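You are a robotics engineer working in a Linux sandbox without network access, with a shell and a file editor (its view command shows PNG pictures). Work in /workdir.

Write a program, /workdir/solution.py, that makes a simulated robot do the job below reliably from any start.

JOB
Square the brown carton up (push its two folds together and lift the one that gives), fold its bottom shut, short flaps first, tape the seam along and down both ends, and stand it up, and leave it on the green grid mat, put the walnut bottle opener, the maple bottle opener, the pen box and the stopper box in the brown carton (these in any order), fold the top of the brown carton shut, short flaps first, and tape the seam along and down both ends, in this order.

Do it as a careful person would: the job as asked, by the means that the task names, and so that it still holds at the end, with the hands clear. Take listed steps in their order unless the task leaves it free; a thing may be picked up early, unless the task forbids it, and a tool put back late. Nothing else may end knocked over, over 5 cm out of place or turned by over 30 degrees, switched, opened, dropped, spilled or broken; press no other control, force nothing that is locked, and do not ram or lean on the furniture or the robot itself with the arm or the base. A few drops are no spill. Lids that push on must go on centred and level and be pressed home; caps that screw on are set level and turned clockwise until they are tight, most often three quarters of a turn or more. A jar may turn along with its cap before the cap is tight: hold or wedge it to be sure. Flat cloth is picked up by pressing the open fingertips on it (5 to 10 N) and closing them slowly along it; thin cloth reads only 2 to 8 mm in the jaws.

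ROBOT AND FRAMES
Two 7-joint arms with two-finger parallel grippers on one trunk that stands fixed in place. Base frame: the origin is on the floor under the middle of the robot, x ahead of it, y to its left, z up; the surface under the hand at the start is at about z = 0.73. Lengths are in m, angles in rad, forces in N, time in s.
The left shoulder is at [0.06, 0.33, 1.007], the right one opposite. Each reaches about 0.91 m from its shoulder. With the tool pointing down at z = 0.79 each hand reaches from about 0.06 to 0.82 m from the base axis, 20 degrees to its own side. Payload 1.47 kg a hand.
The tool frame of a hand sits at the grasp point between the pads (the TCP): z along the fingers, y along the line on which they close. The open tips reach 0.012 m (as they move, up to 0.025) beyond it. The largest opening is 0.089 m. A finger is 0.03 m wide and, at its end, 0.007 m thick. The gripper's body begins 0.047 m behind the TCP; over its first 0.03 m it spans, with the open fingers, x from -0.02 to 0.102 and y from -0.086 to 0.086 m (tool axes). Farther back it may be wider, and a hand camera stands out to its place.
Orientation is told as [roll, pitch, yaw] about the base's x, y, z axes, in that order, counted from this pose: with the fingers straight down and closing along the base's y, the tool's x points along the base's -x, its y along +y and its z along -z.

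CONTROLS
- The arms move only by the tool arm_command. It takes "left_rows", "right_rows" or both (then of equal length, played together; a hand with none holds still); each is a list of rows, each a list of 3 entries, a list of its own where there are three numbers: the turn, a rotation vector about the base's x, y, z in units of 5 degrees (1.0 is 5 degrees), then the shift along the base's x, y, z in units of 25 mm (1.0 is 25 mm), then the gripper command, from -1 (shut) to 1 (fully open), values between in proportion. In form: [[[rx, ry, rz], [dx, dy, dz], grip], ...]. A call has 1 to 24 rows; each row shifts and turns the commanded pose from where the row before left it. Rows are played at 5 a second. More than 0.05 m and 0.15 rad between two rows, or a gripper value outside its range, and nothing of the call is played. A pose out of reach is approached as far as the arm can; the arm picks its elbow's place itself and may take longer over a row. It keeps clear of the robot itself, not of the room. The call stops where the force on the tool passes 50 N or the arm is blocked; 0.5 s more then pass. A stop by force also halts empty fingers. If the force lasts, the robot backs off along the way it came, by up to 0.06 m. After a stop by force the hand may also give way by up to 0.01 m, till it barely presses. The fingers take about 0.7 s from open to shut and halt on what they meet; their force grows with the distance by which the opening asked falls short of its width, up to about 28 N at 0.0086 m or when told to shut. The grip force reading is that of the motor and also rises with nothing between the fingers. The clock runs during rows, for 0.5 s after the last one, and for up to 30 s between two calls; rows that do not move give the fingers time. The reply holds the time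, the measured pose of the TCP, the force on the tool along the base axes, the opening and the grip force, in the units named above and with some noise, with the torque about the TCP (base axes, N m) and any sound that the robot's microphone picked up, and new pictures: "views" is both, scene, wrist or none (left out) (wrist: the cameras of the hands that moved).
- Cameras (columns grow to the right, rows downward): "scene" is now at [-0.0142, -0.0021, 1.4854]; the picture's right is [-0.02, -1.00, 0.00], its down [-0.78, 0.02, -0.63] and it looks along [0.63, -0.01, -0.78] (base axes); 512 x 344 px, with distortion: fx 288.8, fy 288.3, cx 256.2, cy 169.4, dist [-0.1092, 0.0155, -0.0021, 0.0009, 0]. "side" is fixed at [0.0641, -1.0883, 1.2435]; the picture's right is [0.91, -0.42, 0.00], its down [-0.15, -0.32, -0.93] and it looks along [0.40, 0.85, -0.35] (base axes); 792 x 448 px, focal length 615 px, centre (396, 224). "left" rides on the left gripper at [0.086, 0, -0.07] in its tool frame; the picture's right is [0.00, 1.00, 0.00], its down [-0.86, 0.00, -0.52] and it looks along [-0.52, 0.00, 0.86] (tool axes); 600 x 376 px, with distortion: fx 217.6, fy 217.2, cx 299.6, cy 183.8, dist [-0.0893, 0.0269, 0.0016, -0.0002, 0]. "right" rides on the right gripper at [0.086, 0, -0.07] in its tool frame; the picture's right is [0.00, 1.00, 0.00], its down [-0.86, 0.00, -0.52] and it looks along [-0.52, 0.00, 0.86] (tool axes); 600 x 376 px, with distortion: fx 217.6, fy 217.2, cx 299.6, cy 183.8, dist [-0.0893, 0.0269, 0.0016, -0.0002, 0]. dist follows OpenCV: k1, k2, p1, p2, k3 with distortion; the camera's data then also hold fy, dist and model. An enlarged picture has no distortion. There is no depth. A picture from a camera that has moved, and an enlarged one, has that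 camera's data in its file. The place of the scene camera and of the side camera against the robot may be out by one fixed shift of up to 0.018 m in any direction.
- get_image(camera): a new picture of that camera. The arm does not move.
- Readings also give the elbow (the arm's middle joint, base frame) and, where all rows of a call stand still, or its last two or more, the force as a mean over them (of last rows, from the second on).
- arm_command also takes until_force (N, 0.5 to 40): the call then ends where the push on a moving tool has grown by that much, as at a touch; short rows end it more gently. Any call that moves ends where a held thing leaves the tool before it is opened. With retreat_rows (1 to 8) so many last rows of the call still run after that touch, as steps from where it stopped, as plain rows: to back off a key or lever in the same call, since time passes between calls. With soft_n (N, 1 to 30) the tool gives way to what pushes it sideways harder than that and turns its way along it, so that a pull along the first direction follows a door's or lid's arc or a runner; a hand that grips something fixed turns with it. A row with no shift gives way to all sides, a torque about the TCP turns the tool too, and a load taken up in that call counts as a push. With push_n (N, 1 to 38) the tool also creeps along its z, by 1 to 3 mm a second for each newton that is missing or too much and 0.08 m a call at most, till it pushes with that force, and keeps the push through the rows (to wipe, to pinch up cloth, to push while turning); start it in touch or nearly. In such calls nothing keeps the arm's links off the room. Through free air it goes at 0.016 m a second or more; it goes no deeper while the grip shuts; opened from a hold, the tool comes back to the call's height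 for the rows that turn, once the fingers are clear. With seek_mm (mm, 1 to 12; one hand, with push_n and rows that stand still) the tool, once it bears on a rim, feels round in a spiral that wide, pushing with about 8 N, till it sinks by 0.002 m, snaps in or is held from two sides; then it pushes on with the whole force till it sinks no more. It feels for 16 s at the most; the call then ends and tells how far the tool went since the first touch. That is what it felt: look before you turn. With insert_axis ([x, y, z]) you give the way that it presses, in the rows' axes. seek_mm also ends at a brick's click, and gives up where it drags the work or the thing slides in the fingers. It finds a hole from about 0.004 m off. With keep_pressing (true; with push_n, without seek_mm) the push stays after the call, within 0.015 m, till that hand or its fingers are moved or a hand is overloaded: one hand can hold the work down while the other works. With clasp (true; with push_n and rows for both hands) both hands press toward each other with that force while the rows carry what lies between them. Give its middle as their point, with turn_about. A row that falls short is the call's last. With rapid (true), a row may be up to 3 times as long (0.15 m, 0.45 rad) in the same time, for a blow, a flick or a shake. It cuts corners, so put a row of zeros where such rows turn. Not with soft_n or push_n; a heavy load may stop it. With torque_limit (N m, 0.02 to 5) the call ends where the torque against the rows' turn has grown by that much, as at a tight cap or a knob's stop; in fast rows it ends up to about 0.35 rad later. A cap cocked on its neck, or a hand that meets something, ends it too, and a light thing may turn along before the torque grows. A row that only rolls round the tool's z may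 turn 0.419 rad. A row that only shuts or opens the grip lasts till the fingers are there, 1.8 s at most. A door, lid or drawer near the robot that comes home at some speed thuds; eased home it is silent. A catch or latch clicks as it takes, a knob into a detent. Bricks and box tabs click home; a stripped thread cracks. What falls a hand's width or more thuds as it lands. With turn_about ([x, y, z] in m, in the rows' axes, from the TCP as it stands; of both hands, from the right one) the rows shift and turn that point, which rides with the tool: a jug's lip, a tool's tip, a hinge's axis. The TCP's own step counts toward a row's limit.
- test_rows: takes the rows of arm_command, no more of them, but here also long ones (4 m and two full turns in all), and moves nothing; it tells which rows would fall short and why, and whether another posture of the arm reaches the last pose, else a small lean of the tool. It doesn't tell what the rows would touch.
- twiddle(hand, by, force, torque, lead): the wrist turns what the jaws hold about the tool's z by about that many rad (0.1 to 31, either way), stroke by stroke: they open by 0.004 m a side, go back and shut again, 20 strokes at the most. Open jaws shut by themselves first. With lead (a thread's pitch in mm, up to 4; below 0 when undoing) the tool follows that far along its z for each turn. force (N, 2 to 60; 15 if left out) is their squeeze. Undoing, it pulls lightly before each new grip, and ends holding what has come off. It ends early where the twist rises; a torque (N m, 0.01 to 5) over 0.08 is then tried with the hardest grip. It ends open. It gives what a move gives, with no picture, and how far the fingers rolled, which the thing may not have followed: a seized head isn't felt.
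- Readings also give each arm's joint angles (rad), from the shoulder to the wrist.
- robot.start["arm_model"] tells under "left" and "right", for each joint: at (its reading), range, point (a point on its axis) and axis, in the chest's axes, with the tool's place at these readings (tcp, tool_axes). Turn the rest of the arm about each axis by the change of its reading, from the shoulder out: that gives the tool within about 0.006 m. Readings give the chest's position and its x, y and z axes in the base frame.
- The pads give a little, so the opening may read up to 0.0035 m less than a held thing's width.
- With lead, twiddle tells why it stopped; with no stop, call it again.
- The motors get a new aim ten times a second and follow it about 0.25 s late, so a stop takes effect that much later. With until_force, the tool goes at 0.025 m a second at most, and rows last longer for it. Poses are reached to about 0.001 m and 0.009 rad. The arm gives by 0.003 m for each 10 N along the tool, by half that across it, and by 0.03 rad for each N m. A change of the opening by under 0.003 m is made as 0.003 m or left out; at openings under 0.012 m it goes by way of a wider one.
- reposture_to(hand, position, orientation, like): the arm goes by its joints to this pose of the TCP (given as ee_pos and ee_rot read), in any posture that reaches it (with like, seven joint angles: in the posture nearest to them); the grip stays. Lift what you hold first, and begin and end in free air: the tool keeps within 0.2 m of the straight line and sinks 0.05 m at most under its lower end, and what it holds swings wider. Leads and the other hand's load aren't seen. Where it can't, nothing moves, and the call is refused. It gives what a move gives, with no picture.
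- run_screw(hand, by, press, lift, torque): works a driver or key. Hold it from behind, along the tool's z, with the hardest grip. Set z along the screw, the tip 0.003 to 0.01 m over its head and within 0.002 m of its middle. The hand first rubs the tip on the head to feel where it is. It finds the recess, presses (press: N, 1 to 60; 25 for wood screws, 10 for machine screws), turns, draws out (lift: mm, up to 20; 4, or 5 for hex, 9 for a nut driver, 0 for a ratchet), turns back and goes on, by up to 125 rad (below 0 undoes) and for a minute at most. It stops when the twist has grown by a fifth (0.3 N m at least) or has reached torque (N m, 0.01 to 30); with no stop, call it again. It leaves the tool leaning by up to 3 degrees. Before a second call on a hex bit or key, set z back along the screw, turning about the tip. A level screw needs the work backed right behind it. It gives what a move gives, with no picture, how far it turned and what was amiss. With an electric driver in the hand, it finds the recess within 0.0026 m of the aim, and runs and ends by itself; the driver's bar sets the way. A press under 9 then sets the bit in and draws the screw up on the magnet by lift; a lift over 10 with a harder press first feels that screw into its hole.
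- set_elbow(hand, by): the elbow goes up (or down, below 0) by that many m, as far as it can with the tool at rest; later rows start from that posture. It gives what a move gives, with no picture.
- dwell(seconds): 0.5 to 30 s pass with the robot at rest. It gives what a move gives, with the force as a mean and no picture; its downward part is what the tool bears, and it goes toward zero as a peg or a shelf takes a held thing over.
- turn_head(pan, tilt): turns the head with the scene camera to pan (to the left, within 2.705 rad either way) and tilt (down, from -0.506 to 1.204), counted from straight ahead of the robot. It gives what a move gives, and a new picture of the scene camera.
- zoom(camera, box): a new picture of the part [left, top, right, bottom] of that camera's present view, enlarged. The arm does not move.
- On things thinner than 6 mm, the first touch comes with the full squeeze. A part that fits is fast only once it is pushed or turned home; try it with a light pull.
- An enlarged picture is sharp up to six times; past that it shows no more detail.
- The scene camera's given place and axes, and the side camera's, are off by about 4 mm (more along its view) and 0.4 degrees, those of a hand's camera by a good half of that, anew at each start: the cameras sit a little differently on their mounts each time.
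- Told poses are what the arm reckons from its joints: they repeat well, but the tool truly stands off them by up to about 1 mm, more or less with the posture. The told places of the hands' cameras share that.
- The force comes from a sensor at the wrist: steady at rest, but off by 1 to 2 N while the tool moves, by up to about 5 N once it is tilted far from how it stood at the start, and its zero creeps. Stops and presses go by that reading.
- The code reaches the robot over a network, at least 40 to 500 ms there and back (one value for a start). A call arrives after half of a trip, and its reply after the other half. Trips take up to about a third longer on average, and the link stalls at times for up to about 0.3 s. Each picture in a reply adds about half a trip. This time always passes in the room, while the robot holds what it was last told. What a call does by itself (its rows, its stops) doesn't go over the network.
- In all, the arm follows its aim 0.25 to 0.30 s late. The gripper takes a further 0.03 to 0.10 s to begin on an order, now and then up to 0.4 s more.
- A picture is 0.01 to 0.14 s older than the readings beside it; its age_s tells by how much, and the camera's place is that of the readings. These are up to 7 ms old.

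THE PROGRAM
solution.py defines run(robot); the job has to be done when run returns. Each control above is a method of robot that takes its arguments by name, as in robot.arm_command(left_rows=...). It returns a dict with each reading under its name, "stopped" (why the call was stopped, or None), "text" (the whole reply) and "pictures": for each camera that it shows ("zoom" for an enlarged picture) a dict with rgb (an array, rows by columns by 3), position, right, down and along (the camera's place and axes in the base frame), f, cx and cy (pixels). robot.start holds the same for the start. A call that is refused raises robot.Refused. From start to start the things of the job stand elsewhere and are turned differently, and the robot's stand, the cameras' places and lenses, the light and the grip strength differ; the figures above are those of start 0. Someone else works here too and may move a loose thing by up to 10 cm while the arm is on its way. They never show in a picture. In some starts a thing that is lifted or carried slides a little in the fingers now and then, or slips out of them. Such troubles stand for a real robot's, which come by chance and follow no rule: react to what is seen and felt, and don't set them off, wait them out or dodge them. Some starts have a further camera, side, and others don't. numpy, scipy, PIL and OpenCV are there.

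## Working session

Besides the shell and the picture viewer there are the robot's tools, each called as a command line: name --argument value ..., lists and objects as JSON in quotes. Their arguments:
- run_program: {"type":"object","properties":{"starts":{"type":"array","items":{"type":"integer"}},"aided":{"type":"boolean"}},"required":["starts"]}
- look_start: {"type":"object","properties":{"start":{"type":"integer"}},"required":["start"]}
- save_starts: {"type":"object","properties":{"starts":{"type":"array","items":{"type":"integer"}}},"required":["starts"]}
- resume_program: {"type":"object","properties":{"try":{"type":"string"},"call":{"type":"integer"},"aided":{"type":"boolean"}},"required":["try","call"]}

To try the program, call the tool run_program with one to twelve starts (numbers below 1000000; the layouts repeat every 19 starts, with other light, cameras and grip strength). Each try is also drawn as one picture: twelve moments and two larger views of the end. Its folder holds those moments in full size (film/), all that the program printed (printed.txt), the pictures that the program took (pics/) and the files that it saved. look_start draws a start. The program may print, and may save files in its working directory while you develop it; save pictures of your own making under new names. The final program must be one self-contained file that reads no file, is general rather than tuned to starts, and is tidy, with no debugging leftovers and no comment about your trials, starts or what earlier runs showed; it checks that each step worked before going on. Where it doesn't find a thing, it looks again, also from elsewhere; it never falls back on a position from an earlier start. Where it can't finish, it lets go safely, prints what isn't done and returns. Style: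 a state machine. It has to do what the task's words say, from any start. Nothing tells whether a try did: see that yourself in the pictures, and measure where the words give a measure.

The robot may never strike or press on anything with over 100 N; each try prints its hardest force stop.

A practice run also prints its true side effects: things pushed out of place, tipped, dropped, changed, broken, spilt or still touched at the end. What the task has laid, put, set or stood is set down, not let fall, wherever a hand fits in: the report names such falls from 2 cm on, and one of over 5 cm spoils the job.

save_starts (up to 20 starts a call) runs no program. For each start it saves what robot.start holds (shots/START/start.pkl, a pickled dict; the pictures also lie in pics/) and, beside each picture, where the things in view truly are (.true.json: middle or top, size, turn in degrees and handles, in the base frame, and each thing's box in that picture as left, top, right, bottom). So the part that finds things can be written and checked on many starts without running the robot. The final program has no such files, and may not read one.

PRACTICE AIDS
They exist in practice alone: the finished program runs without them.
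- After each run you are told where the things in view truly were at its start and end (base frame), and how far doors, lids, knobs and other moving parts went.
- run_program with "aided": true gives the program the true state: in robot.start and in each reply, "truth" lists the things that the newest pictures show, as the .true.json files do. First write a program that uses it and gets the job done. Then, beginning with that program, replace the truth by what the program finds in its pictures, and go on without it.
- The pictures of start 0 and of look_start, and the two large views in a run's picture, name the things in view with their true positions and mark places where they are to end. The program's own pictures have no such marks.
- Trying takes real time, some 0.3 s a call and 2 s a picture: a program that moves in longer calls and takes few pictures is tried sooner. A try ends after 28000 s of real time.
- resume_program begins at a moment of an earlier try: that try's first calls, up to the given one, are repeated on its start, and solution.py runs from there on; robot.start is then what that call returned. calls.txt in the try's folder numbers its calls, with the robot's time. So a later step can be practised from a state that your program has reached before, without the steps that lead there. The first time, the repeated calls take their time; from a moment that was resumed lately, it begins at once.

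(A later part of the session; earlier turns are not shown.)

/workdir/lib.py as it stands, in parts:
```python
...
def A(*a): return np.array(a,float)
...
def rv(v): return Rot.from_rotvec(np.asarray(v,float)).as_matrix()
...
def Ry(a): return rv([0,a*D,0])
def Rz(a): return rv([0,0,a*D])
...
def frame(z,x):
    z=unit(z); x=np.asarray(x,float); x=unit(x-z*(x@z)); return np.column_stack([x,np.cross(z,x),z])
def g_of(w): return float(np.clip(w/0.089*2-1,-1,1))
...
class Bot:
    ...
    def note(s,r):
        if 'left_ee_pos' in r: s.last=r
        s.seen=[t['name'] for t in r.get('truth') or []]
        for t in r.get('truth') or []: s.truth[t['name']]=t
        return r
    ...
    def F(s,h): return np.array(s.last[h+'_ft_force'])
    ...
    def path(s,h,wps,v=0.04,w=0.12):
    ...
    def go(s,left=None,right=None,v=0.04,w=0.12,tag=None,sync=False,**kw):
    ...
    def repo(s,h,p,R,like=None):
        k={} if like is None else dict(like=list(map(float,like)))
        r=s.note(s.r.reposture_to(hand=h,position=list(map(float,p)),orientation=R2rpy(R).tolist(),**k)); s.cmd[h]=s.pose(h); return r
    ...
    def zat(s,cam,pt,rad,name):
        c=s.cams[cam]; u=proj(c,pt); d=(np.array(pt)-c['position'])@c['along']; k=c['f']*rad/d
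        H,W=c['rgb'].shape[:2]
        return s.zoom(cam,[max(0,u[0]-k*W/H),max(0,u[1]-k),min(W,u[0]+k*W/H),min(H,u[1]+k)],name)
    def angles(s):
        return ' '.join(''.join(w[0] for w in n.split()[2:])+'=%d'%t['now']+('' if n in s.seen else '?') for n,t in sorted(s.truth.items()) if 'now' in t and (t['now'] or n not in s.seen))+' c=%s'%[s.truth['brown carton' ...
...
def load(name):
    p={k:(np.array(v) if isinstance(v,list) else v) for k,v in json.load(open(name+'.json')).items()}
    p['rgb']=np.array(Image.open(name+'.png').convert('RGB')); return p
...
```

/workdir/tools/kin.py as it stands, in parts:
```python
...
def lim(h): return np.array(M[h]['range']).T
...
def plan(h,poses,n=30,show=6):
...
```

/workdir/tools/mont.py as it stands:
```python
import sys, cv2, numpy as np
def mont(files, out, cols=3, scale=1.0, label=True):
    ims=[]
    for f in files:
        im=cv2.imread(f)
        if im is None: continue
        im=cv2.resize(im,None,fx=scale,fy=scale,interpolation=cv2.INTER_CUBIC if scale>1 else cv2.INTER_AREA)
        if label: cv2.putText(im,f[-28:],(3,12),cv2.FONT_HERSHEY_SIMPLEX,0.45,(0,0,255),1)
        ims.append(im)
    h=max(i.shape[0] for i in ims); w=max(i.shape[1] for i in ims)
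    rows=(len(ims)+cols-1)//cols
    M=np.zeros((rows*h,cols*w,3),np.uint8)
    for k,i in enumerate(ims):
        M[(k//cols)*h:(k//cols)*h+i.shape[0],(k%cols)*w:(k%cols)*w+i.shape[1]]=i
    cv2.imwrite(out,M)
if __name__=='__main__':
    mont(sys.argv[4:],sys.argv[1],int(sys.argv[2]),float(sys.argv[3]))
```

View /workdir/runs/002_start0/card.png

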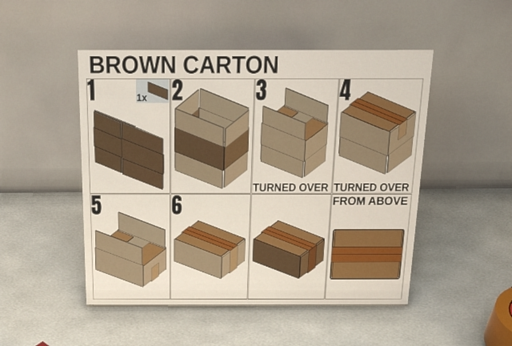

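```bash
cd /workdir && cat runs/006_start0/solution.py; cat runs/006_start0/printed.txt | cut -c1-260 | tail -32; python3 -c "
import json
for t in json.load(open('shots/0/pics/000_scene.true.json'))['things']: print(t)
" | cut -c1-330
```

```text
import sys; sys.path.insert(0,'/workdir')
from lib import *
def run(robot):
    b=Bot(robot); b.cams=robot.start['pictures']
    t=b.truth['brown carton']; c=A(*t['centre'][:2],0.73); Ry_=Rz(t['yaw']+90); ex,ey,ez=Ry_.T
    Apt=c+0.11*ey; B=c-0.11*ey; C=B-0.15*ey
    RL=frame(-ez,ey); RR=frame(-ez,-ey)
    b.repo('left',Apt+0.04*ey+0.2*ez,RL); b.repo('right',C-0.04*ey+0.2*ez,RR)
    g=g_of(0.05)
    b.go(left=[(Apt+0.03*ey+0.04*ez,RL,g)],right=[(C-0.03*ey+0.04*ez,RR,g)])
    zl=zr=0.025
    b.go(left=[(Apt+0.03*ey+zl*ez,),(Apt+0.018*ey+zl*ez,)],right=[(C-0.03*ey+zr*ez,),(C-0.02*ey+zr*ez,)],v=0.005)
    b.go(right=[(C-0.005*ey+zr*ez,)],v=0.001,until_force=4,tag='pinch')
    b.go(right=[(b.cmd['right'][0]+0.005*ey,),(None,None,None,3)],tag='pre')
    p0=b.cmd['left'][0]
    for a in [2,4,8,12,20,30,45,60,75,90]:
        b.go(left=[(p0-0.22*(1-np.cos(a*D))*ey+0.22*np.sin(a*D)*ez,)],v=0.006,tag=f'a{a}')
        if a in(8,30,60,90): b.zat('side',c-0.075*ey+0.1*ez,0.18,f's{a}')
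        print(b.angles())
        if b.last['stopped']: break
    b.go(left=[(b.pose('left')[0]+0.1*ey,)],v=0.005,tag='back')
    b.zat('side',c-0.075*ey+0.1*ez,0.18,f'sz'); print(b.angles())
[19.1] pinch | l [0.485  0.0125 0.7552] F[-0.7, 1.2, 0.3] w0.0499 | r [ 0.6281 -0.3614  0.756 ] F[0.7, -0.9, -0.3] w0.0499 stopped in row 13 (right hand): touch's line, as far along as 
[20.8] pre | l [0.4848 0.0138 0.7552] F[-1.7, 3.5, 1.0] w0.0499 | r [ 0.6273 -0.3598  0.756 ] F[1.9, -4.5, 0.5] w0.0499
[22.1] a2 | l [0.4847 0.0146 0.7614] F[-1.5, 3.9, -0.6] w0.0499 | r [ 0.6267 -0.3594  0.7552] F[1.6, -3.5, -1.0] w0.0499
btf=0? bw=178 ftf=0? lw=2 rw=2 c=[[0.53, -0.102, 0.736], -69.0, 1]
[23.3] a4 | l [0.485  0.0142 0.7687] F[-2.1, 4.6, -0.6] w0.0499 | r [ 0.6268 -0.3599  0.7553] F[2.0, -4.1, -0.5] w0.0499
bw=178 fbf=0? ftf=0? lw=2 rw=2 c=[[0.531, -0.102, 0.741], -69.0, 2]
[24.8] a8 | l [0.4852 0.0134 0.7846] F[-2.2, 4.7, -0.4] w0.0499 | r [ 0.6267 -0.3598  0.7551] F[2.1, -4.4, -0.6] w0.0499
bw=178 fbf=0? ftf=0? lw=2 rw=2 c=[[0.531, -0.103, 0.752], -69.0, 5]
[27.0] a12 | l [0.4855 0.0113 0.7987] F[-2.3, 5.6, 0.2] w0.0499 | r [ 0.6269 -0.3609  0.7553] F[2.3, -5.1, -1.2] w0.0499
bw=178 fbf=0? ftf=0? lw=2 rw=2 c=[[0.531, -0.104, 0.762], -69.0, 7]
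   off left [-0.0017  0.0059 -0.0014]
[29.1] a20 | l [0.4892 0.005  0.8288] F[-3.4, 8.7, 0.8] w0.0499 | r [ 0.6274 -0.3635  0.7549] F[3.8, -8.3, -2.2] w0.0499
bw=178 fbf=0? ftf=0? lw=2 rw=2 c=[[0.533, -0.109, 0.783], -69.0, 12]
   off left [-0.0017  0.0088 -0.0009]
[31.4] a30 | l [ 0.495  -0.0072  0.8641] F[-6.4, 14.2, 3.8] w0.0504 | r [ 0.6275 -0.3684  0.7545] F[6.1, -13.5, -4.6] w0.0499
bw=178 fbf=0? ftf=0? lw=2 rw=2 c=[[0.537, -0.119, 0.808], -70.0, 17]
[35.0] a45 | l [ 0.5087 -0.0466  0.9129] F[-2.8, 5.5, 3.8] w0.0499 | r [ 0.6272 -0.3612  0.7551] F[2.3, -5.5, -1.6] w0.0499
bw=132 fbf=0? ftf=0? lw=47 rbf=0 rw=47 c=[[0.542, -0.131, 0.811], -69.0, 46]
[37.9] a60 | l [ 0.5253 -0.0904  0.949 ] F[-2.0, 3.6, 4.5] w0.0499 | r [ 0.6268 -0.36    0.755 ] F[1.9, -4.2, -1.5] w0.0497
bw=116 fbf=0? ftf=0? lw=63 rbf=0 rw=63 c=[[0.55, -0.152, 0.829], -69.0, 62]
[41.5] a75 | l [ 0.544  -0.1385  0.9712] F[-3.8, 8.2, 4.8] w0.0504 | r [ 0.6289 -0.3653  0.7596] F[4.2, -10.8, 3.2] w0.0499
bw=101 fbf=0? ftf=0? lw=78 rbf=0 rw=78 c=[[0.557, -0.171, 0.841], -69.0, 78]
   off left [-0.0163  0.0392  0.0007]
[43.2] a90 | l [ 0.5487 -0.1547  0.9757] F[-3.3, 6.5, 8.2] w0.0504 | r [ 0.6288 -0.3651  0.7606] F[2.8, -10.4, 4.7] w0.0499 left hand out of reach, approached as far as the arm can: row 4 (row 4: the arm is stretched; short by 0.007 m
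bw=92 fbf=0? ftf=0? lw=87 rbf=0 rtf=0 rw=87 c=[[0.556, -0.171, 0.843], -69.0, 87]
   off left [-0.0164  0.0385 -0.006 ]
   off left [-0.0162  0.0389 -0.0059]
[51.5] back | l [ 0.4967 -0.0224  0.9698] F[-0.2, 0.5, 0.1] w0.0499 | r [ 0.627  -0.3565  0.7555] F[0.1, 0.0, -0.1] w0.0499
bw=148 fbf=0? ftf=0? lbf=0 ltf=0? lw=31 rbf=0 rtf=0 rw=31 c=[[0.524, -0.092, 0.732], -69.0, 0]
{'name': 'brown carton', 'centre': [0.532, -0.108, 0.732], 'size': [0.22, 0.096, 0.004], 'yaw': -69.0, 'tilt': 0, 'foot_top_z': [0.73, 0.733]}
{'name': 'green grid mat', 'top': [0.588, -0.16, 0.73], 'size': [0.45, 0.3], 'yaw': -90.0}
{'name': 'walnut bottle opener', 'centre': [0.511, 0.105, 0.741], 'size': [0.048, 0.128, 0.022], 'yaw': 102.0, 'tilt': 0, 'foot_top_z': [0.73, 0.752], 'box': [211, 166, 229, 202]}
{'name': 'brown carton inside', 'top': [0.493, -0.123, 0.808], 'size': [0.208, 0.138], 'yaw': -69.0}
{'name': 'maple bottle opener', 'centre': [0.489, 0.262, 0.741], 'size': [0.048, 0.128, 0.022], 'yaw': -11.0, 'tilt': 0, 'foot_top_z': [0.73, 0.752], 'box': [147, 180, 188, 198]}
{'name': 'pen box', 'centre': [0.639, 0.276, 0.743], 'size': [0.04, 0.15, 0.026], 'yaw': 44.0, 'tilt': 0, 'foot_top_z': [0.73, 0.756], 'box': [149, 137, 192, 171]}
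{'name': 'stopper box', 'centre': [0.688, 0.111, 0.749], 'size': [0.095, 0.044, 0.038], 'yaw': 45.0, 'tilt': 0, 'foot_top_z': [0.73, 0.768], 'box': [206, 129, 233, 155]}
{'name': 'brown carton back bottom flap', 'centre': [0.506, -0.279, 0.741], 'handles': [[0.491, -0.323, 0.741]], 'moves': 'turns', 'axis': [0.36, -0.93, 0.0], 'pivot': [0.541, -0.265, 0.741], 'now': 0.0, 'shut_open': [90.0, 0.0], 'box': [303, 165, 372, 203]}
{'name': 'brown carton right bottom flap', 'centre': [0.522, -0.31, 0.734], 'handles': [[0.486, -0.298, 0.734]], 'moves': 'turns', 'axis': [-0.36, 0.93, -0.03], 'pivot': [0.558, -0.296, 0.734], 'now': -0.0, 'shut_open': [90.0, 0.0]}
{'name': 'brown carton back wall', 'centre': [0.586, -0.247, 0.741], 'moves': 'turns', 'axis': [-0.93, -0.36, 0.0], 'pivot': [0.626, -0.35, 0.739], 'now': 178.0, 'shut_open': [90.0, 0.0], 'box': [288, 145, 360, 185]}
{'name': 'brown carton front bottom flap', 'centre': [0.452, -0.139, 0.732], 'handles': [[0.411, -0.116, 0.732]], 'moves': 'turns', 'axis': [-0.36, 0.93, 0.0], 'pivot': [0.487, -0.125, 0.732], 'now': 0.0, 'shut_open': [90.0, 0.0], 'box': [260, 185, 332, 221]}
{'name': 'brown carton left bottom flap', 'centre': [0.443, -0.105, 0.738], 'handles': [[0.424, -0.138, 0.739]], 'moves': 'turns', 'axis': [0.36, -0.93, 0.03], 'pivot': [0.478, -0.091, 0.738], 'now': 0.0, 'shut_open': [90.0, 0.0], 'box': [259, 184, 313, 219]}
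{'name': 'brown carton right wall', 'centre': [0.599, -0.28, 0.734], 'moves': 'turns', 'axis': [-0.93, -0.36, 0.0], 'pivot': [0.572, -0.21, 0.733], 'now': 2.0, 'shut_open': [90.0, 0.0]}
{'name': 'brown carton left wall', 'centre': [0.52, -0.075, 0.738], 'moves': 'turns', 'axis': [-0.93, -0.36, 0.0], 'pivot': [0.547, -0.145, 0.739], 'now': 2.0, 'shut_open': [90.0, 0.0], 'box': [248, 164, 302, 200]}
{'name': 'brown carton back top flap', 'centre': [0.667, -0.216, 0.741], 'handles': [[0.695, -0.206, 0.741]], 'moves': 'turns', 'axis': [-0.36, 0.93, 0.0], 'pivot': [0.631, -0.23, 0.741], 'now': 0.0, 'shut_open': [90.0, 0.0], 'box': [280, 132, 343, 163]}
{'name': 'brown carton right top flap', 'centre': [0.676, -0.25, 0.734], 'handles': [[0.704, -0.24, 0.734]], 'moves': 'turns', 'axis': [0.36, -0.93, 0.03], 'pivot': [0.64, -0.264, 0.734], 'now': -0.0, 'shut_open': [90.0, 0.0]}
```

View /workdir/runs/006_start0/s90.png

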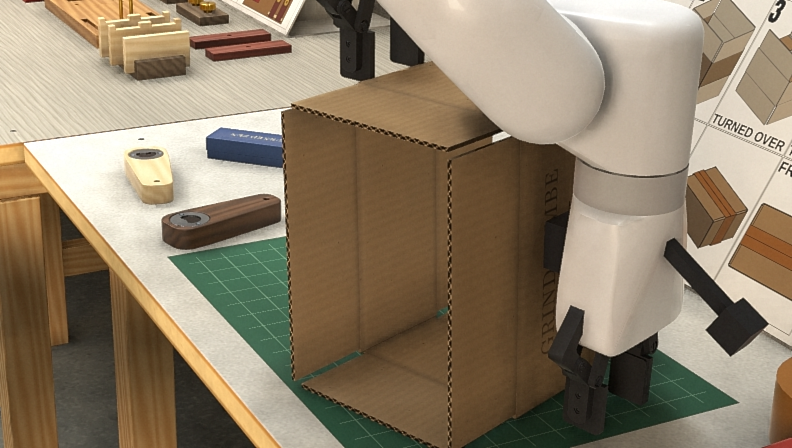

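```bash
cd /workdir && cat > solution.py <<'EOF'
import sys; sys.path.insert(0,'/workdir')
from lib import *
def run(robot):
    b=Bot(robot); b.cams=robot.start['pictures']
    t=b.truth['brown carton']; c=A(*t['centre'][:2],0.73); ex,ey,ez=Rz(t['yaw']+90).T
    Apt=c+0.11*ey; B=c-0.11*ey; C=B-0.15*ey
    RL=frame(-ez,ey); RR=frame(-ez,-ey)
    b.repo('left',Apt+0.04*ey+0.2*ez,RL); b.repo('right',C-0.04*ey+0.2*ez,RR)
    g=g_of(0.05)
    b.go(left=[(Apt+0.03*ey+0.04*ez,RL,g)],right=[(C-0.03*ey+0.04*ez,RR,g)])
    zl=zr=0.025
    b.go(left=[(Apt+0.03*ey+zl*ez,),(Apt+0.018*ey+zl*ez,)],right=[(C-0.03*ey+zr*ez,),(C-0.02*ey+zr*ez,)],v=0.005)
    b.go(right=[(C-0.005*ey+zr*ez,)],v=0.001,until_force=4,tag='pinch')
    b.go(right=[(b.cmd['right'][0]+0.005*ey,),(None,None,None,3)],tag='pre')
    pl=b.cmd['left'][0]; pr=b.cmd['right'][0]
    def hands(th,al):
        span=0.22*np.cos(al*D)+0.15*np.cos((th-al)*D)
        sh=(0.37-span)
        return pl-0.4*sh*ey+0.22*np.sin(al*D)*ez, pr+0.6*sh*ey+0.15*np.sin((th-al)*D)*ez
    cur=[0,0]
    def mv(th,al,pic=None):
        n=int(max(abs(th-cur[0]),abs(al-cur[1]))/2.5)+1
        H=[hands(cur[0]+(th-cur[0])*i/n,cur[1]+(al-cur[1])*i/n) for i in range(1,n+1)]
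        H+=[H[-1]]*3
        b.go(left=[(h[0],) for h in H],right=[(h[1],) for h in H]); cur[:]=[th,al]
        f=lambda h:np.round([b.F(h)@ey,b.F(h)[2]],1)
        print(th,al,f('left'),f('right'),b.angles())
        if pic: b.zat('side',c-0.05*ey+0.1*ez,0.18,pic)
    for x in[(25,25),(30,30),(35,35),(40,40),(50,40),(70,40),(90,40)]: mv(*x)
    mv(100,45,'a100'); mv(85,25); mv(65,0); mv(50,0); mv(30,0,'r100')
    mv(65,0); mv(85,25); mv(100,45); mv(115,52,'a115'); mv(100,38); mv(85,20); mv(68,0); mv(40,0,'r115')
    mv(68,0); mv(85,20); mv(100,38); mv(115,52); mv(130,63,'a130'); mv(115,48); mv(100,32); mv(85,16); mv(68,0); mv(50,0,'r130')
EOF
```

```text
(no output)
```

run_program --starts '[0]' --aided true

```text
start 0: the program ran to its end; ended at 118 s after 42 calls; force stops 0; side effects: carton left is still touched; picture: runs/010_start0/film.png
truly, at the start (base frame, m): brown carton middle [0.532, -0.108, 0.732], turned -69.0 degrees; green grid mat top [0.588, -0.16, 0.73], turned -90.0 degrees; walnut bottle opener middle [0.511, 0.105, 0.741], turned 102.0 degrees; brown carton inside top [0.493, -0.123, 0.808], turned -69.0 degrees; maple bottle opener middle [0.489, 0.262, 0.741], turned -11.0 degrees; pen box middle [0.639, 0.276, 0.743], turned 44.0 degrees; stopper box middle [0.688, 0.111, 0.749], turned 45.0 degrees; brown carton back bottom flap middle [0.506, -0.279, 0.741], turned to 0.0 degrees (shut 90.0, open 0.0); brown carton right bottom flap middle [0.522, -0.31, 0.734], turned to -0.0 degrees (shut 90.0, open 0.0); brown carton back wall middle [0.586, -0.247, 0.741], turned to 178.0 degrees (shut 90.0, open 0.0); brown carton front bottom flap middle [0.452, -0.139, 0.732], turned to 0.0 degrees (shut 90.0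, open 0.0); brown carton left bottom flap middle [0.443, -0.105, 0.738], turned to 0.0 degrees (shut 90.0, open 0.0); brown carton right wall middle [0.599, -0.28, 0.734], turned to 2.0 degrees (shut 90.0, open 0.0); brown carton left wall middle [0.52, -0.075, 0.738], turned to 2.0 degrees (shut 90.0, open 0.0); brown carton back top flap middle [0.667, -0.216, 0.741], turned to 0.0 degrees (shut 90.0, open 0.0); brown carton right top flap middle [0.676, -0.25, 0.734], turned to -0.0 degrees (shut 90.0, open 0.0)
truly, at the end (base frame, m): brown carton middle [0.501, -0.024, 0.732], turned -71.0 degrees; green grid mat top [0.588, -0.16, 0.73], turned -90.0 degrees; walnut bottle opener middle [0.508, 0.117, 0.741], turned 102.0 degrees; brown carton inside top [0.461, -0.038, 0.808], turned -71.0 degrees; maple bottle opener middle [0.489, 0.262, 0.741], turned -11.0 degrees; pen box middle [0.639, 0.276, 0.743], turned 44.0 degrees; stopper box middle [0.688, 0.111, 0.749], turned 45.0 degrees; brown carton left wall middle [0.489, 0.009, 0.738], turned to 2.0 degrees (shut 90.0, open 0.0); brown carton left top flap middle [0.567, 0.036, 0.738], turned to 0.0 degrees (shut 90.0, open 0.0); brown carton left bottom flap middle [0.411, -0.018, 0.738], turned to 0.0 degrees (shut 90.0, open 0.0); brown carton front top flap middle [0.583, 0.004, 0.732], turned to 0.1 degrees (shut 90.0, open 0.0); brown carton front bottom flap middle [0.419, -0.052, 0.732], turned to 0.1 degrees (shut 90.0, open 0.0); brown carton back wall middle [0.55, -0.166, 0.741], turned to 178.0 degrees (shut 90.0, open 0.0); brown carton back top flap middle [0.631, -0.138, 0.741], turned to 0.1 degrees (shut 90.0, open 0.0); brown carton back bottom flap middle [0.468, -0.194, 0.741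], turned to 0.1 degrees (shut 90.0, open 0.0); brown carton right wall middle [0.561, -0.2, 0.734], turned to 2.0 degrees (shut 90.0, open 0.0)
truly, parts that move: brown carton back bottom flap turns from 90 (shut) to 0 (open) degrees: 0 at the start, 0 to 0.1 on the way, 0.1 at the end; brown carton right bottom flap turns from 90 (shut) to 0 (open) degrees: -0 at the start, -0 to 0.2 on the way, 0.2 at the end; brown carton back wall turns from 90 (shut) to 0 (open) degrees: 178 at the start, 61.5 to 178 on the way, 178 at the end; brown carton front bottom flap turns from 90 (shut) to 0 (open) degrees: 0 at the start, 0 to 0.1 on the way, 0.1 at the end; brown carton left bottom flap turns from 90 (shut) to 0 (open) degrees: 0 at the start, 0 to 0 on the way, 0 at the end; brown carton right wall turns from 90 (shut) to 0 (open) degrees: 2 at the start, 2 to 118.5 on the way, 2 at the end; brown carton left wall turns from 90 (shut) to 0 (open) degrees: 2 at the start, 2 to 118.5 on the way, 2 at the end; brown carton back top flap turns from 90 (shut) to 0 (open) degrees: 0 at the start, 0 to 0.1 on the way, 0.1 at the end
90 fbf=0? ftf=0? lw=89 rbf=0 rw=89 c=[[0.542, -0.132, 0.778], -69.0, 25]
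   off left [0.0027 0.0049 0.005 ]
65 0 [ 7.9 11.3] [-2.2  2.6] bw=113 fbf=0? ftf=0? lw=66 rbf=0 rw=66 c=[[0.544, -0.135, 0.732], -69.0, 0]
50 0 [ 3.1 -0.5] [-4.2  5.3] bw=128 fbf=0? ftf=0? lw=51 rbf=0 rw=51 c=[[0.54, -0.126, 0.732], -69.0, 0]
30 0 [4.  0.5] [-5.1  3.4] bw=149 fbf=0? ftf=0? lw=30 rbf=0 rw=30 c=[[0.535, -0.112, 0.732], -69.0, 0]
65 0 [ 4.4 -0.3] [-2.5  4.1] bw=113 fbf=0? ftf=0? lw=67 rbf=0 rw=67 c=[[0.545, -0.137, 0.732], -69.0, 0]
85 25 [3.5 0. ] [-4.   5.5] bw=93 fbf=0? ftf=0? lw=87 rbf=0 rw=87 c=[[0.543, -0.132, 0.776], -69.0, 24]
100 45 [3.2 1.4] [-4.3  4.8] bw=77 fbf=0? ftf=0? lw=102 rbf=0 rw=102 c=[[0.54, -0.123, 0.808], -69.0, 44]
115 52 [3.1 1.3] [-3.6  5. ] bw=61 fbf=0? ftf=0? lw=118 rbf=0 rw=118 c=[[0.541, -0.129, 0.816], -69.0, 51]
100 38 [3.4 1.6] [-1.9  1.4] bw=76 fbf=0? ftf=0? lw=103 rbf=0 rw=103 c=[[0.54, -0.127, 0.803], -69.0, 41]
85 20 [4.9 1. ] [-2.9  4. ] bw=91 fbf=0? ftf=0? lw=88 rbf=0 rw=88 c=[[0.543, -0.134, 0.773], -69.0, 22]
68 0 [9.2 0.5] [-7.3  3.1] bw=109 fbf=0? ftf=0? lw=70 rbf=0 rw=70 c=[[0.545, -0.14, 0.735], -69.0, 2]
40 0 [4.2 0.4] [-5.5  5.1] bw=139 fbf=0? ftf=0? lw=41 rbf=0 rw=41 c=[[0.537, -0.117, 0.732], -69.0, 0]
68 0 [ 7.4 -0.7] [-5.2  3.5] bw=111 fbf=0? ftf=0? lw=68 rbf=0 rw=68 c=[[0.545, -0.139, 0.732], -69.0, 0]
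85 20 [ 0.2 -0.1] [-1.   2.1] bbf=0 btf=0 bw=115 fbf=0? ftf=0? lw=64 rbf=0 rw=64 c=[[0.538, -0.123, 0.732], -69.0, 0]
100 38 [0.7 0.1] [-0.1  0.1] bbf=0 btf=0 bw=119 fbf=0? ftf=0? lw=60 rbf=0 rw=60 c=[[0.529, -0.1, 0.732], -69.0, 0]
115 52 [ 0.4 -0.2] [-0.3  0.6] bbf=0 btf=0 bw=118 fbf=0? ftf=0? lw=61 rbf=0 rw=61 c=[[0.521, -0.081, 0.732], -69.0, 0]
130 63 [ 0.5 -0.1] [0. 0.] bbf=0 btf=0 bw=115 fbf=0? ftf=0? lw=64 rbf=0 rw=64 c=[[0.514, -0.061, 0.732], -69.0, 0]
115 48 [0.5 0.1] [0.3 0. ] bbf=0 btf=0 bw=117 fbf=0? ftf=0? lw=63 rbf=0 rw=63 c=[[0.514, -0.061, 0.732], -69.0, 0]
100 32 [0.7 0.3] [ 0.5 -0.1] bbf=0 btf=0 bw=132 fbf=0 ftf=0 lw=47 rbf=0? rtf=0? rw=47 c=[[0.504, -0.036, 0.732], -70.0, 0]
85 16 [1.2 0.2] [ 0.5 -0.1] bbf=0 btf=0 bw=155 fbf=0 ftf=0 lw=24 rbf=0? rtf=0? rw=24 c=[[0.503, -0.033, 0.732], -71.0, 0]
   off left [0.002  0.0004 0.0081]
68 0 [ 4.6 16. ] [0.3 0. ] bbf=0 btf=0 bw=178 fbf=0 ftf=0 lw=2 rbf=0? rtf=0? rw=2 c=[[0.503, -0.034, 0.732], -71.0, 0]
   off left [ 0.0041 -0.0053  0.0078]
50 0 [-5.1 12.2] [0.3 0.1] bbf=0 btf=0 bw=178 fbf=0 ftf=0 lw=2 rbf=0? rtf=0? rw=2 c=[[0.501, -0.024, 0.732], -71.0, 0]
```

```bash
cd /workdir && cut -c1-200 runs/010_start0/printed.txt | head -16; python3 tools/mont.py /tmp/m.png 2 0.7 runs/010_start0/{a100,r100,a115,r115}.png
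```

```text
[18.9] pinch | l [0.4862 0.0126 0.7549] F[-0.5, 1.5, 0.3] w0.0499 | r [ 0.628  -0.3616  0.7557] F[0.1, -0.8, 0.2] w0.0499 stopped in row 13 (right hand): touch's line, as far along as 
[20.6] pre | l [0.4864 0.0143 0.7549] F[-1.4, 3.9, 1.0] w0.0499 | r [ 0.6278 -0.3596  0.7558] F[1.4, -3.8, -0.5] w0.0499
   off left [ 0.      0.0076 -0.0015]
   off right [ 0.0026 -0.0089  0.0001]
25 25 [12.2  2. ] [-12.   -3.2] bw=178 fbf=0? ftf=0? lw=2 rw=2 c=[[0.531, -0.102, 0.796], -70.0, 14]
   off left [-0.0007  0.0092 -0.0012]
   off right [ 0.0021 -0.0116 -0.0011]
30 30 [15.8  3.3] [-14.9  -5.1] bw=178 fbf=0? ftf=0? lw=2 rw=2 c=[[0.531, -0.102, 0.808], -70.0, 17]
35 35 [6.8 2.1] [-6.2 -1.7] bw=142 fbf=0? ftf=0? lw=37 rbf=0 rw=37 c=[[0.529, -0.097, 0.795], -69.0, 35]
40 40 [6.1 3.3] [-6.8 -1.7] bw=137 fbf=0? ftf=0? lw=42 rbf=0 rw=42 c=[[0.529, -0.097, 0.803], -69.0, 40]
50 40 [6.3 3.2] [-4.7 -1. ] bw=127 fbf=0? ftf=0? lw=52 rbf=0 rw=52 c=[[0.529, -0.097, 0.803], -69.0, 41]
70 40 [3.5 1.3] [-2.9 -0.3] bw=106 fbf=0? ftf=0? lw=73 rbf=0 rw=73 c=[[0.532, -0.105, 0.803], -69.0, 41]
90 40 [3.  0.9] [-2.4  0.3] bw=85 fbf=0? ftf=0? lw=94 rbf=0 rw=94 c=[[0.537, -0.119, 0.803], -69.0, 41]
100 45 [ 2.  -0.3] [-1.9  0.2] bw=75 fbf=0? ftf=0? lw=104 rbf=0 rw=104 c=[[0.538, -0.122, 0.81], -69.0, 46]
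85 25 [ 1.7 -0.6] [-1.4  0.2] bw=90 fbf=0? ftf=0? lw=89 rbf=0 rw=89 c=[[0.542, -0.132, 0.778], -69.0, 25]
   off left [0.0027 0.0049 0.005 ]
```

View /tmp/m.png

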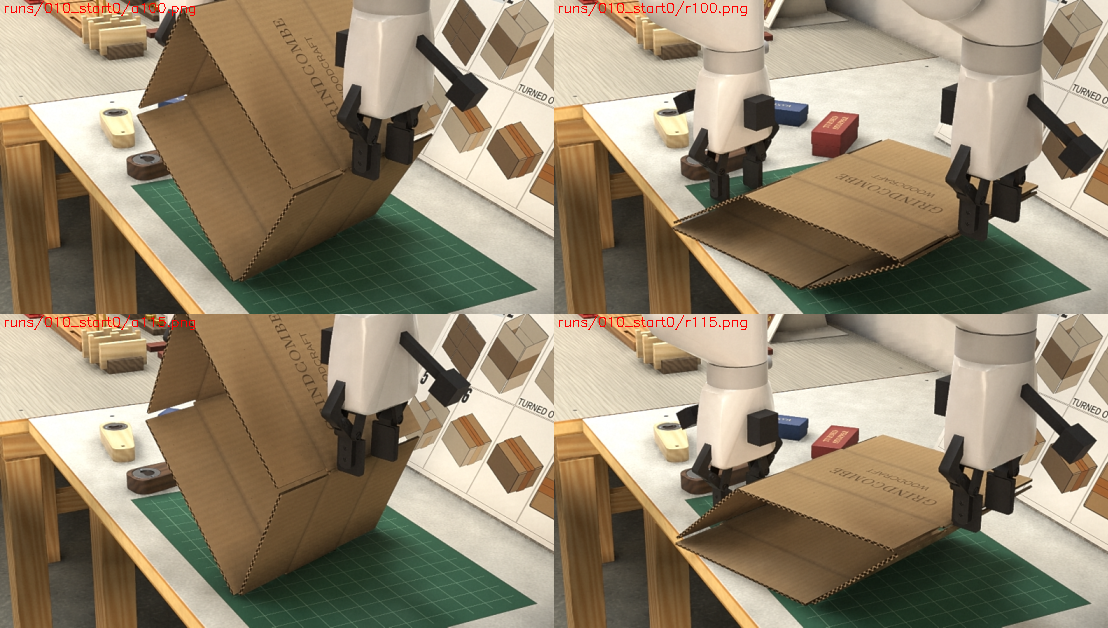

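```bash
cd /workdir && cat > /tmp/k1.py <<'EOF'
import sys; sys.path.insert(0,'/workdir/tools')
from kin import *
ez=A(0,0,1); ey=A(0,1,0); ex=A(1,0,0)
def clasp(h,c,roll,tilt):
    s=1 if h=='left' else -1
    R=frame(-s*ey,ez); R=Ry(roll)@R; R=rv(s*ex*tilt*D)@R
    tip=c+s*0.11*ey
    return tip-0.023*R[:,2],R
for m in [(0.588,-0.16),(0.638,-0.26),(0.488,-0.06),(0.488,-0.26),(0.638,-0.06)]:
    c=A(m[0]-0.03,m[1],0)
    for h in('left','right'):
        print(m,h,'flip90')
        plan(h,[clasp(h,c+0.81*ez,0,30),clasp(h,c+0.89*ez,0,10),clasp(h,c+0.89*ez,45,0),clasp(h,c+0.89*ez,90,0),clasp(h,c+0.855*ez,90,0)],n=14,show=2)
        print(m,h,'flip180')
        plan(h,[clasp(h,c+0.852*ez,180,25),clasp(h,c+0.89*ez,180,10),clasp(h,c+0.89*ez,135,0),clasp(h,c+0.89*ez,45,0),clasp(h,c+0.87*ez,0,10),clasp(h,c+0.79*ez,0,30)],n=14,show=1)
        plan(h,[clasp(h,c+0.852*ez,-180,25),clasp(h,c+0.89*ez,-180,10),clasp(h,c+0.89*ez,-135,0),clasp(h,c+0.89*ez,-45,0),clasp(h,c+0.87*ez,0,10),clasp(h,c+0.79*ez,0,30)],n=14,show=1)
print(lim('left'),lim('right'))
EOF
time python3 /tmp/k1.py
```

```text
(0.588, -0.16) left flip90
True 24 24 0.57 [ 0.63  0.63 -0.31  1.89  1.62  1.08 -2.37] [ 0.27  0.76 -0.04  1.87  1.79  1.48 -1.07] [0.24 0.22 1.22] [0.29 0.27 1.18]
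True 24 24 0.57 [-0.63  1.22  1.18  2.01 -0.03  0.27 -1.51] [-0.6   1.18  1.04  1.89  1.11  0.74 -0.99] [0.32 0.46 1.09] [0.32 0.45 1.09]
(0.588, -0.16) left flip180
True 42 42 0.58 [ 1.17  0.86 -1.04  1.94  1.96  1.58  0.86] [ 0.89  0.76 -0.64  1.88  1.79  1.27 -2.39] [0.19 0.13 1.18] [0.23 0.17 1.19]
True 42 42 0.34 [ 0.44  1.05 -0.36  1.39 -1.49 -1.31 -2.32] [ 0.02  1.14  0.32  1.3  -2.08 -0.89  0.92] [0.32 0.23 1.11] [0.35 0.31 1.08]
(0.588, -0.16) right flip90
True 24 24 0.66 [-1.38  1.33  1.28  1.98 -0.28  0.93 -1.65] [-1.06  1.05  0.79  1.78  0.73  1.38 -0.8 ] [ 0.17 -0.6   1.06] [ 0.23 -0.55  1.12]
True 24 24 0.46 [ 0.17  0.67 -0.57  1.88  1.25  1.57 -2.6 ] [-0.27  0.85 -0.2   1.72  1.3   1.91 -1.06] [ 0.28 -0.32  1.21] [ 0.3  -0.41  1.16]
(0.588, -0.16) right flip180
True 42 42 0.67 [-1.41  1.34  1.34  1.97 -0.2   0.99  1.48] [-1.19  1.01  1.03  1.97  0.22  0.9  -2.03] [ 0.16 -0.61  1.06] [ 0.2  -0.56  1.14]
True 42 42 0.1 [-0.78  1.31  0.91  1.14 -2.93 -1.27 -1.93] [-0.54  1.22  0.36  1.15 -2.49 -1.3   0.88] [ 0.3  -0.51  1.05] [ 0.32 -0.46  1.06]
(0.638, -0.26) left flip90
True 24 24 0.71 [ 0.64  0.85 -0.19  1.49  1.59  0.96 -2.17] [ 0.28  0.96  0.16  1.5   1.79  1.24 -0.95] [0.27 0.19 1.16] [0.32 0.25 1.13]
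True 24 24 0.37 [-2.32 -0.9   2.68  1.5   1.74  1.1  -2.16] [-2.21 -1.13  2.39  1.56  2.4   1.72 -0.72] [0.25 0.16 1.15] [0.26 0.13 1.1 ]
(0.638, -0.26) left flip180
True 42 42 0.71 [ 1.1   1.02 -0.93  1.56  2.06  1.42  1.05] [ 0.8   0.93 -0.43  1.48  1.76  1.09 -2.19] [0.22 0.11 1.13] [0.26 0.16 1.14]
False 29 42 0.05 [-0.25  1.15  1.08  1.62  0.44  0.37  1.4 ] [-0.08  1.02  0.7   1.54  1.46  0.92  3.  ] [0.34 0.35 1.1 ] [0.33 0.32 1.13]
(0.638, -0.26) right flip90
True 24 24 0.66 [-1.27  1.37  1.23  1.55 -0.23  1.23 -1.76] [-0.94  1.21  0.63  1.28  0.7   1.68 -0.67] [ 0.19 -0.59  1.05] [ 0.26 -0.55  1.07]
True 24 24 0.53 [-0.11  0.89 -0.5   1.47  1.18  1.74 -2.52] [-0.52  1.1  -0.06  1.23  1.21  1.99 -0.86] [ 0.31 -0.38  1.15] [ 0.31 -0.47  1.09]
(0.638, -0.26) right flip180
True 42 42 0.63 [ 0.12  1.07 -0.98  1.42  1.54  2.12  0.61] [-0.49  0.86  0.04  1.49  0.87  1.48 -2.43] [ 0.33 -0.34  1.12] [ 0.29 -0.45  1.16]
False 28 42 0.08 [ 0.12  1.07 -0.98  1.42  1.54  2.12  0.61] [-0.37  1.05 -0.3   1.27  1.37  2.13  2.98] [ 0.33 -0.34  1.12] [ 0.31 -0.45  1.11]
(0.488, -0.06) left flip90
True 24 24 0.52 [-1.13  1.23  1.25  2.47 -0.35  0.25 -1.39] [-1.06  1.12  1.13  2.34  0.97  0.73 -1.05] [0.23 0.56 1.09] [0.23 0.55 1.11]
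True 24 24 0.4 [ 0.72  0.36 -0.53  2.35  1.58  1.17 -2.59] [ 0.36  0.58 -0.34  2.29  1.69  1.73 -1.25] [0.19 0.25 1.27] [0.25 0.28 1.23]
(0.488, -0.06) left flip180
True 42 42 0.62 [-1.16  1.05  1.38  2.49  0.37  0.31  1.25] [-1.    1.02  1.23  2.45  0.48  0.24 -2.05] [0.21 0.55 1.14] [0.24 0.52 1.15]
True 42 42 0.28 [ 2.34 -1.14 -2.07  1.91 -2.77 -0.6  -1.97] [ 2.54 -1.03 -2.41  1.93 -2.36 -0.62  0.74] [0.29 0.5  1.11] [0.3  0.45 1.12]
(0.488, -0.06) right flip90
True 24 24 0.57 [-1.51  1.31  1.29  2.46 -0.43  0.6  -1.48] [-1.26  0.97  1.    2.29  0.79  1.06 -0.95] [ 0.13 -0.61  1.07] [ 0.18 -0.56  1.15]
True 24 24 0.35 [ 0.53  0.38 -0.67  2.35  1.35  1.36 -2.67] [ 0.1   0.62 -0.41  2.22  1.42  1.86 -1.28] [ 0.2  -0.28  1.26] [ 0.27 -0.33  1.22]
(0.488, -0.06) right flip180
True 42 42 0.65 [-1.53  1.17  1.37  2.47 -0.05  0.63  1.43] [-1.35  0.98  1.21  2.46  0.23  0.54 -2.  ] [ 0.12 -0.6   1.11] [ 0.16 -0.57  1.15]
True 42 42 0.27 [ 2.15 -1.08 -2.16  1.88 -2.79 -0.84 -2.08] [ 2.35 -1.01 -2.47  1.88 -2.54 -0.83  0.77] [ 0.25 -0.53  1.12] [ 0.27 -0.5   1.13]
(0.488, -0.26) left flip90
True 24 24 0.7 [-0.06  1.02  0.65  1.75 -1.9  -0.49  0.67] [-0.15  1.36  0.73  1.73 -1.63 -0.86  1.7 ] [0.33 0.32 1.12] [0.36 0.34 1.03]
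True 24 24 0.48 [ 0.89  0.53 -0.25  2.04  1.86  0.87 -2.43] [ 0.53  0.65 -0.02  2.08  2.05  1.38 -1.21] [0.19 0.19 1.23] [0.25 0.22 1.21]
(0.488, -0.26) left flip180
True 42 42 0.52 [ 1.54  0.73 -1.03  2.12  2.1   1.32  0.86] [ 1.27  0.69 -0.68  2.05  2.02  1.1  -2.39] [0.11 0.12 1.21] [0.16 0.13 1.21]
True 42 42 0.31 [ 0.8   0.89 -0.44  1.78 -1.23 -1.22 -2.49] [ 0.    1.03  0.55  1.76 -1.75 -0.55  0.53] [0.26 0.16 1.16] [0.33 0.3  1.12]
(0.488, -0.26) right flip90
True 24 24 0.7 [-1.78  1.35  1.32  2.13 -0.38  1.15 -1.72] [-1.35  0.96  0.74  1.9   0.57  1.56 -0.86] [ 0.05 -0.62  1.06] [ 0.15 -0.58  1.14]
True 24 24 0.24 [ 0.07  0.61 -0.73  2.05  1.06  1.69 -2.81] [-0.51  0.78 -0.22  1.83  1.02  2.01 -1.21] [ 0.26 -0.35  1.22] [ 0.27 -0.46  1.18]
(0.488, -0.26) right flip180
True 42 42 0.66 [-1.82  1.4   1.4   2.1  -0.33  1.24  1.46] [-1.61  0.99  1.1   2.14  0.04  1.06 -2.08] [ 0.04 -0.62  1.05] [ 0.1  -0.59  1.15]
True 42 42 0.05 [-1.13  1.17  0.86  1.48 -2.94 -1.32 -2.12] [-0.85  1.08  0.35  1.49 -2.61 -1.31  0.66] [ 0.22 -0.57  1.09] [ 0.26 -0.53  1.1 ]
(0.638, -0.06) left flip90
True 24 24 0.62 [ 0.44  0.7  -0.36  1.78  1.48  1.26 -2.38] [ 0.08  0.85 -0.07  1.72  1.63  1.6  -0.99] [0.27 0.25 1.2 ] [0.31 0.31 1.16]
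True 24 24 0.61 [-0.81  1.27  1.2   1.89 -0.11  0.53 -1.55] [-0.67  1.13  0.91  1.75  0.97  0.99 -0.85] [0.29 0.5  1.07] [0.3  0.47 1.1 ]
(0.638, -0.06) left flip180
True 42 42 0.59 [ 0.89  0.93 -1.03  1.81  1.86  1.74  0.82] [ 0.57  0.79 -0.53  1.77  1.59  1.35 -2.41] [0.25 0.16 1.16] [0.28 0.22 1.18]
True 42 42 0.22 [ 0.19  1.2  -0.33  1.05 -1.64 -1.44 -2.2 ] [-0.07  1.3   0.26  0.94 -2.23 -1.13  1.07] [0.35 0.29 1.07] [0.36 0.34 1.04]
(0.638, -0.06) right flip90
True 24 24 0.59 [ 0.27  0.71 -0.45  1.78  1.36  1.44 -2.46] [-0.11  0.88 -0.13  1.66  1.47  1.76 -0.98] [ 0.28 -0.29  1.2 ] [ 0.32 -0.37  1.15]
True 24 24 0.64 [-1.07  1.31  1.24  1.88 -0.2   0.76 -1.6 ] [-0.84  1.1   0.82  1.71  0.84  1.21 -0.79] [ 0.24 -0.56  1.07] [ 0.27 -0.51  1.11]
(0.638, -0.06) right flip180
True 42 42 0.56 [ 0.65  0.95 -1.05  1.77  1.72  1.91  0.7 ] [ 0.21  0.74 -0.37  1.77  1.35  1.39 -2.48] [ 0.29 -0.21  1.16] [ 0.29 -0.3   1.19]
True 42 42 0.07 [-0.02  1.24 -0.33  0.98 -1.74 -1.59 -2.25] [-0.27  1.34  0.29  0.87 -2.37 -1.29  1.03] [ 0.35 -0.35  1.06] [ 0.35 -0.4   1.03]
[[-3.0543 -2.0246 -3.0543 -0.0524 -3.0543 -1.6581 -3.0543]
 [ 3.0543  2.0595  3.0543  3.1591  3.0543  3.1067  3.0543]] [[-3.0543 -2.0246 -3.0543 -0.0524 -3.0543 -1.6581 -3.0543]
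 [ 3.0543  2.0595  3.0543  3.1591  3.0543  3.1067  3.0543]]
real	0m12.237s
user	0m12.176s
sys	0m0.099s
```

```bash
cd /workdir
cat > solution.py <<'EOF'
import sys; sys.path.insert(0,'/workdir')
from lib import *
ez=A(0,0,1)
def square(b):
    t=b.truth['brown carton']; c=A(*t['centre'][:2],0.73); ex,ey,_=Rz(t['yaw']+90).T
    Apt=c+0.11*ey; B=c-0.11*ey; C=B-0.15*ey
    RL=frame(-ez,ey); RR=frame(-ez,-ey)
    b.repo('left',Apt+0.04*ey+0.2*ez,RL); b.repo('right',C-0.04*ey+0.2*ez,RR)
    g=g_of(0.05)
    b.go(left=[(Apt+0.03*ey+0.04*ez,RL,g)],right=[(C-0.03*ey+0.04*ez,RR,g)])
    zl=zr=0.025
    b.go(left=[(Apt+0.03*ey+zl*ez,),(Apt+0.018*ey+zl*ez,)],right=[(C-0.03*ey+zr*ez,),(C-0.02*ey+zr*ez,)],v=0.005)
    b.go(right=[(C-0.005*ey+zr*ez,)],v=0.001,until_force=4)
    b.go(right=[(b.cmd['right'][0]+0.005*ey,),(None,None,None,3)])
    # contact points on the fingers
    kl=A(-0.015,0,0.018); 
    cl=b.cmd['left'][0]+RL@kl; cr=b.cmd['right'][0]+RR@kl
    mat=A(*b.truth['green grid mat']['top']); B1=mat+A(-0.04,-0.11,0); yaw0=t['yaw']+90
    def hands(th,al,tl,k):
        Q=Rz(-yaw0*k); e=Q@ey; Bk=B+(B1-B)*k
        a=Bk+Q@(cl-Apt)+0.22*(np.cos(al*D)*e+np.sin(al*D)*ez)
        c_=Bk+Q@(cr-C)+0.15*(-np.cos((th-al)*D)*e+np.sin((th-al)*D)*ez)
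        Rl=rv(-np.cross(e,ez)*tl*D)@Q@RL; Rr=Q@RR
        return (a-Rl@kl,Rl),(c_-Rr@kl,Rr)
    cur=np.zeros(4)
    def mv(*x,pic=None):
        x=A(*x); n=int(np.abs((x-cur)*[1,1,1,40]).max()/2.5)+1
        H=[hands(*(cur+(x-cur)*i/n)) for i in range(1,n+1)]; H+=[H[-1]]*3
        b.go(left=[h[0] for h in H],right=[h[1] for h in H]); cur[:]=x
        f=lambda h:np.round(b.F(h),1)
        print(x,f('left'),f('right'),b.angles())
        if pic: b.zat('side',mat+0.1*ez,0.18,pic)
    for x in[(30,30,0,0),(38,38,0,0),(60,40,0,0.5),(90,45,0,1),(115,52,0,1),(105,42,10,1),(98,25,22,1),(95,8,24,1)]: mv(*x)
    b.zat('side',mat+0.1*ez,0.18,'down')
    b.go(right=[(b.cmd['right'][0]+A(0,-0.06,0),)],v=0.004); print(b.angles())
    b.go(left=[(b.cmd['left'][0]+A(0,0.03,0),)],v=0.003); print(b.angles())
    b.go(left=[(b.cmd['left'][0]+A(0,0.03,0.15),)],right=[(b.cmd['right'][0]+A(0,-0.03,0.1),)]); print(b.angles())
    b.zat('side',mat+0.1*ez,0.18,'free')
    b.note(b.r.dwell(seconds=10)); print(b.angles())
def run(robot):
    b=Bot(robot); b.cams=robot.start['pictures']
    square(b)
EOF
```

```text
(no output)
```

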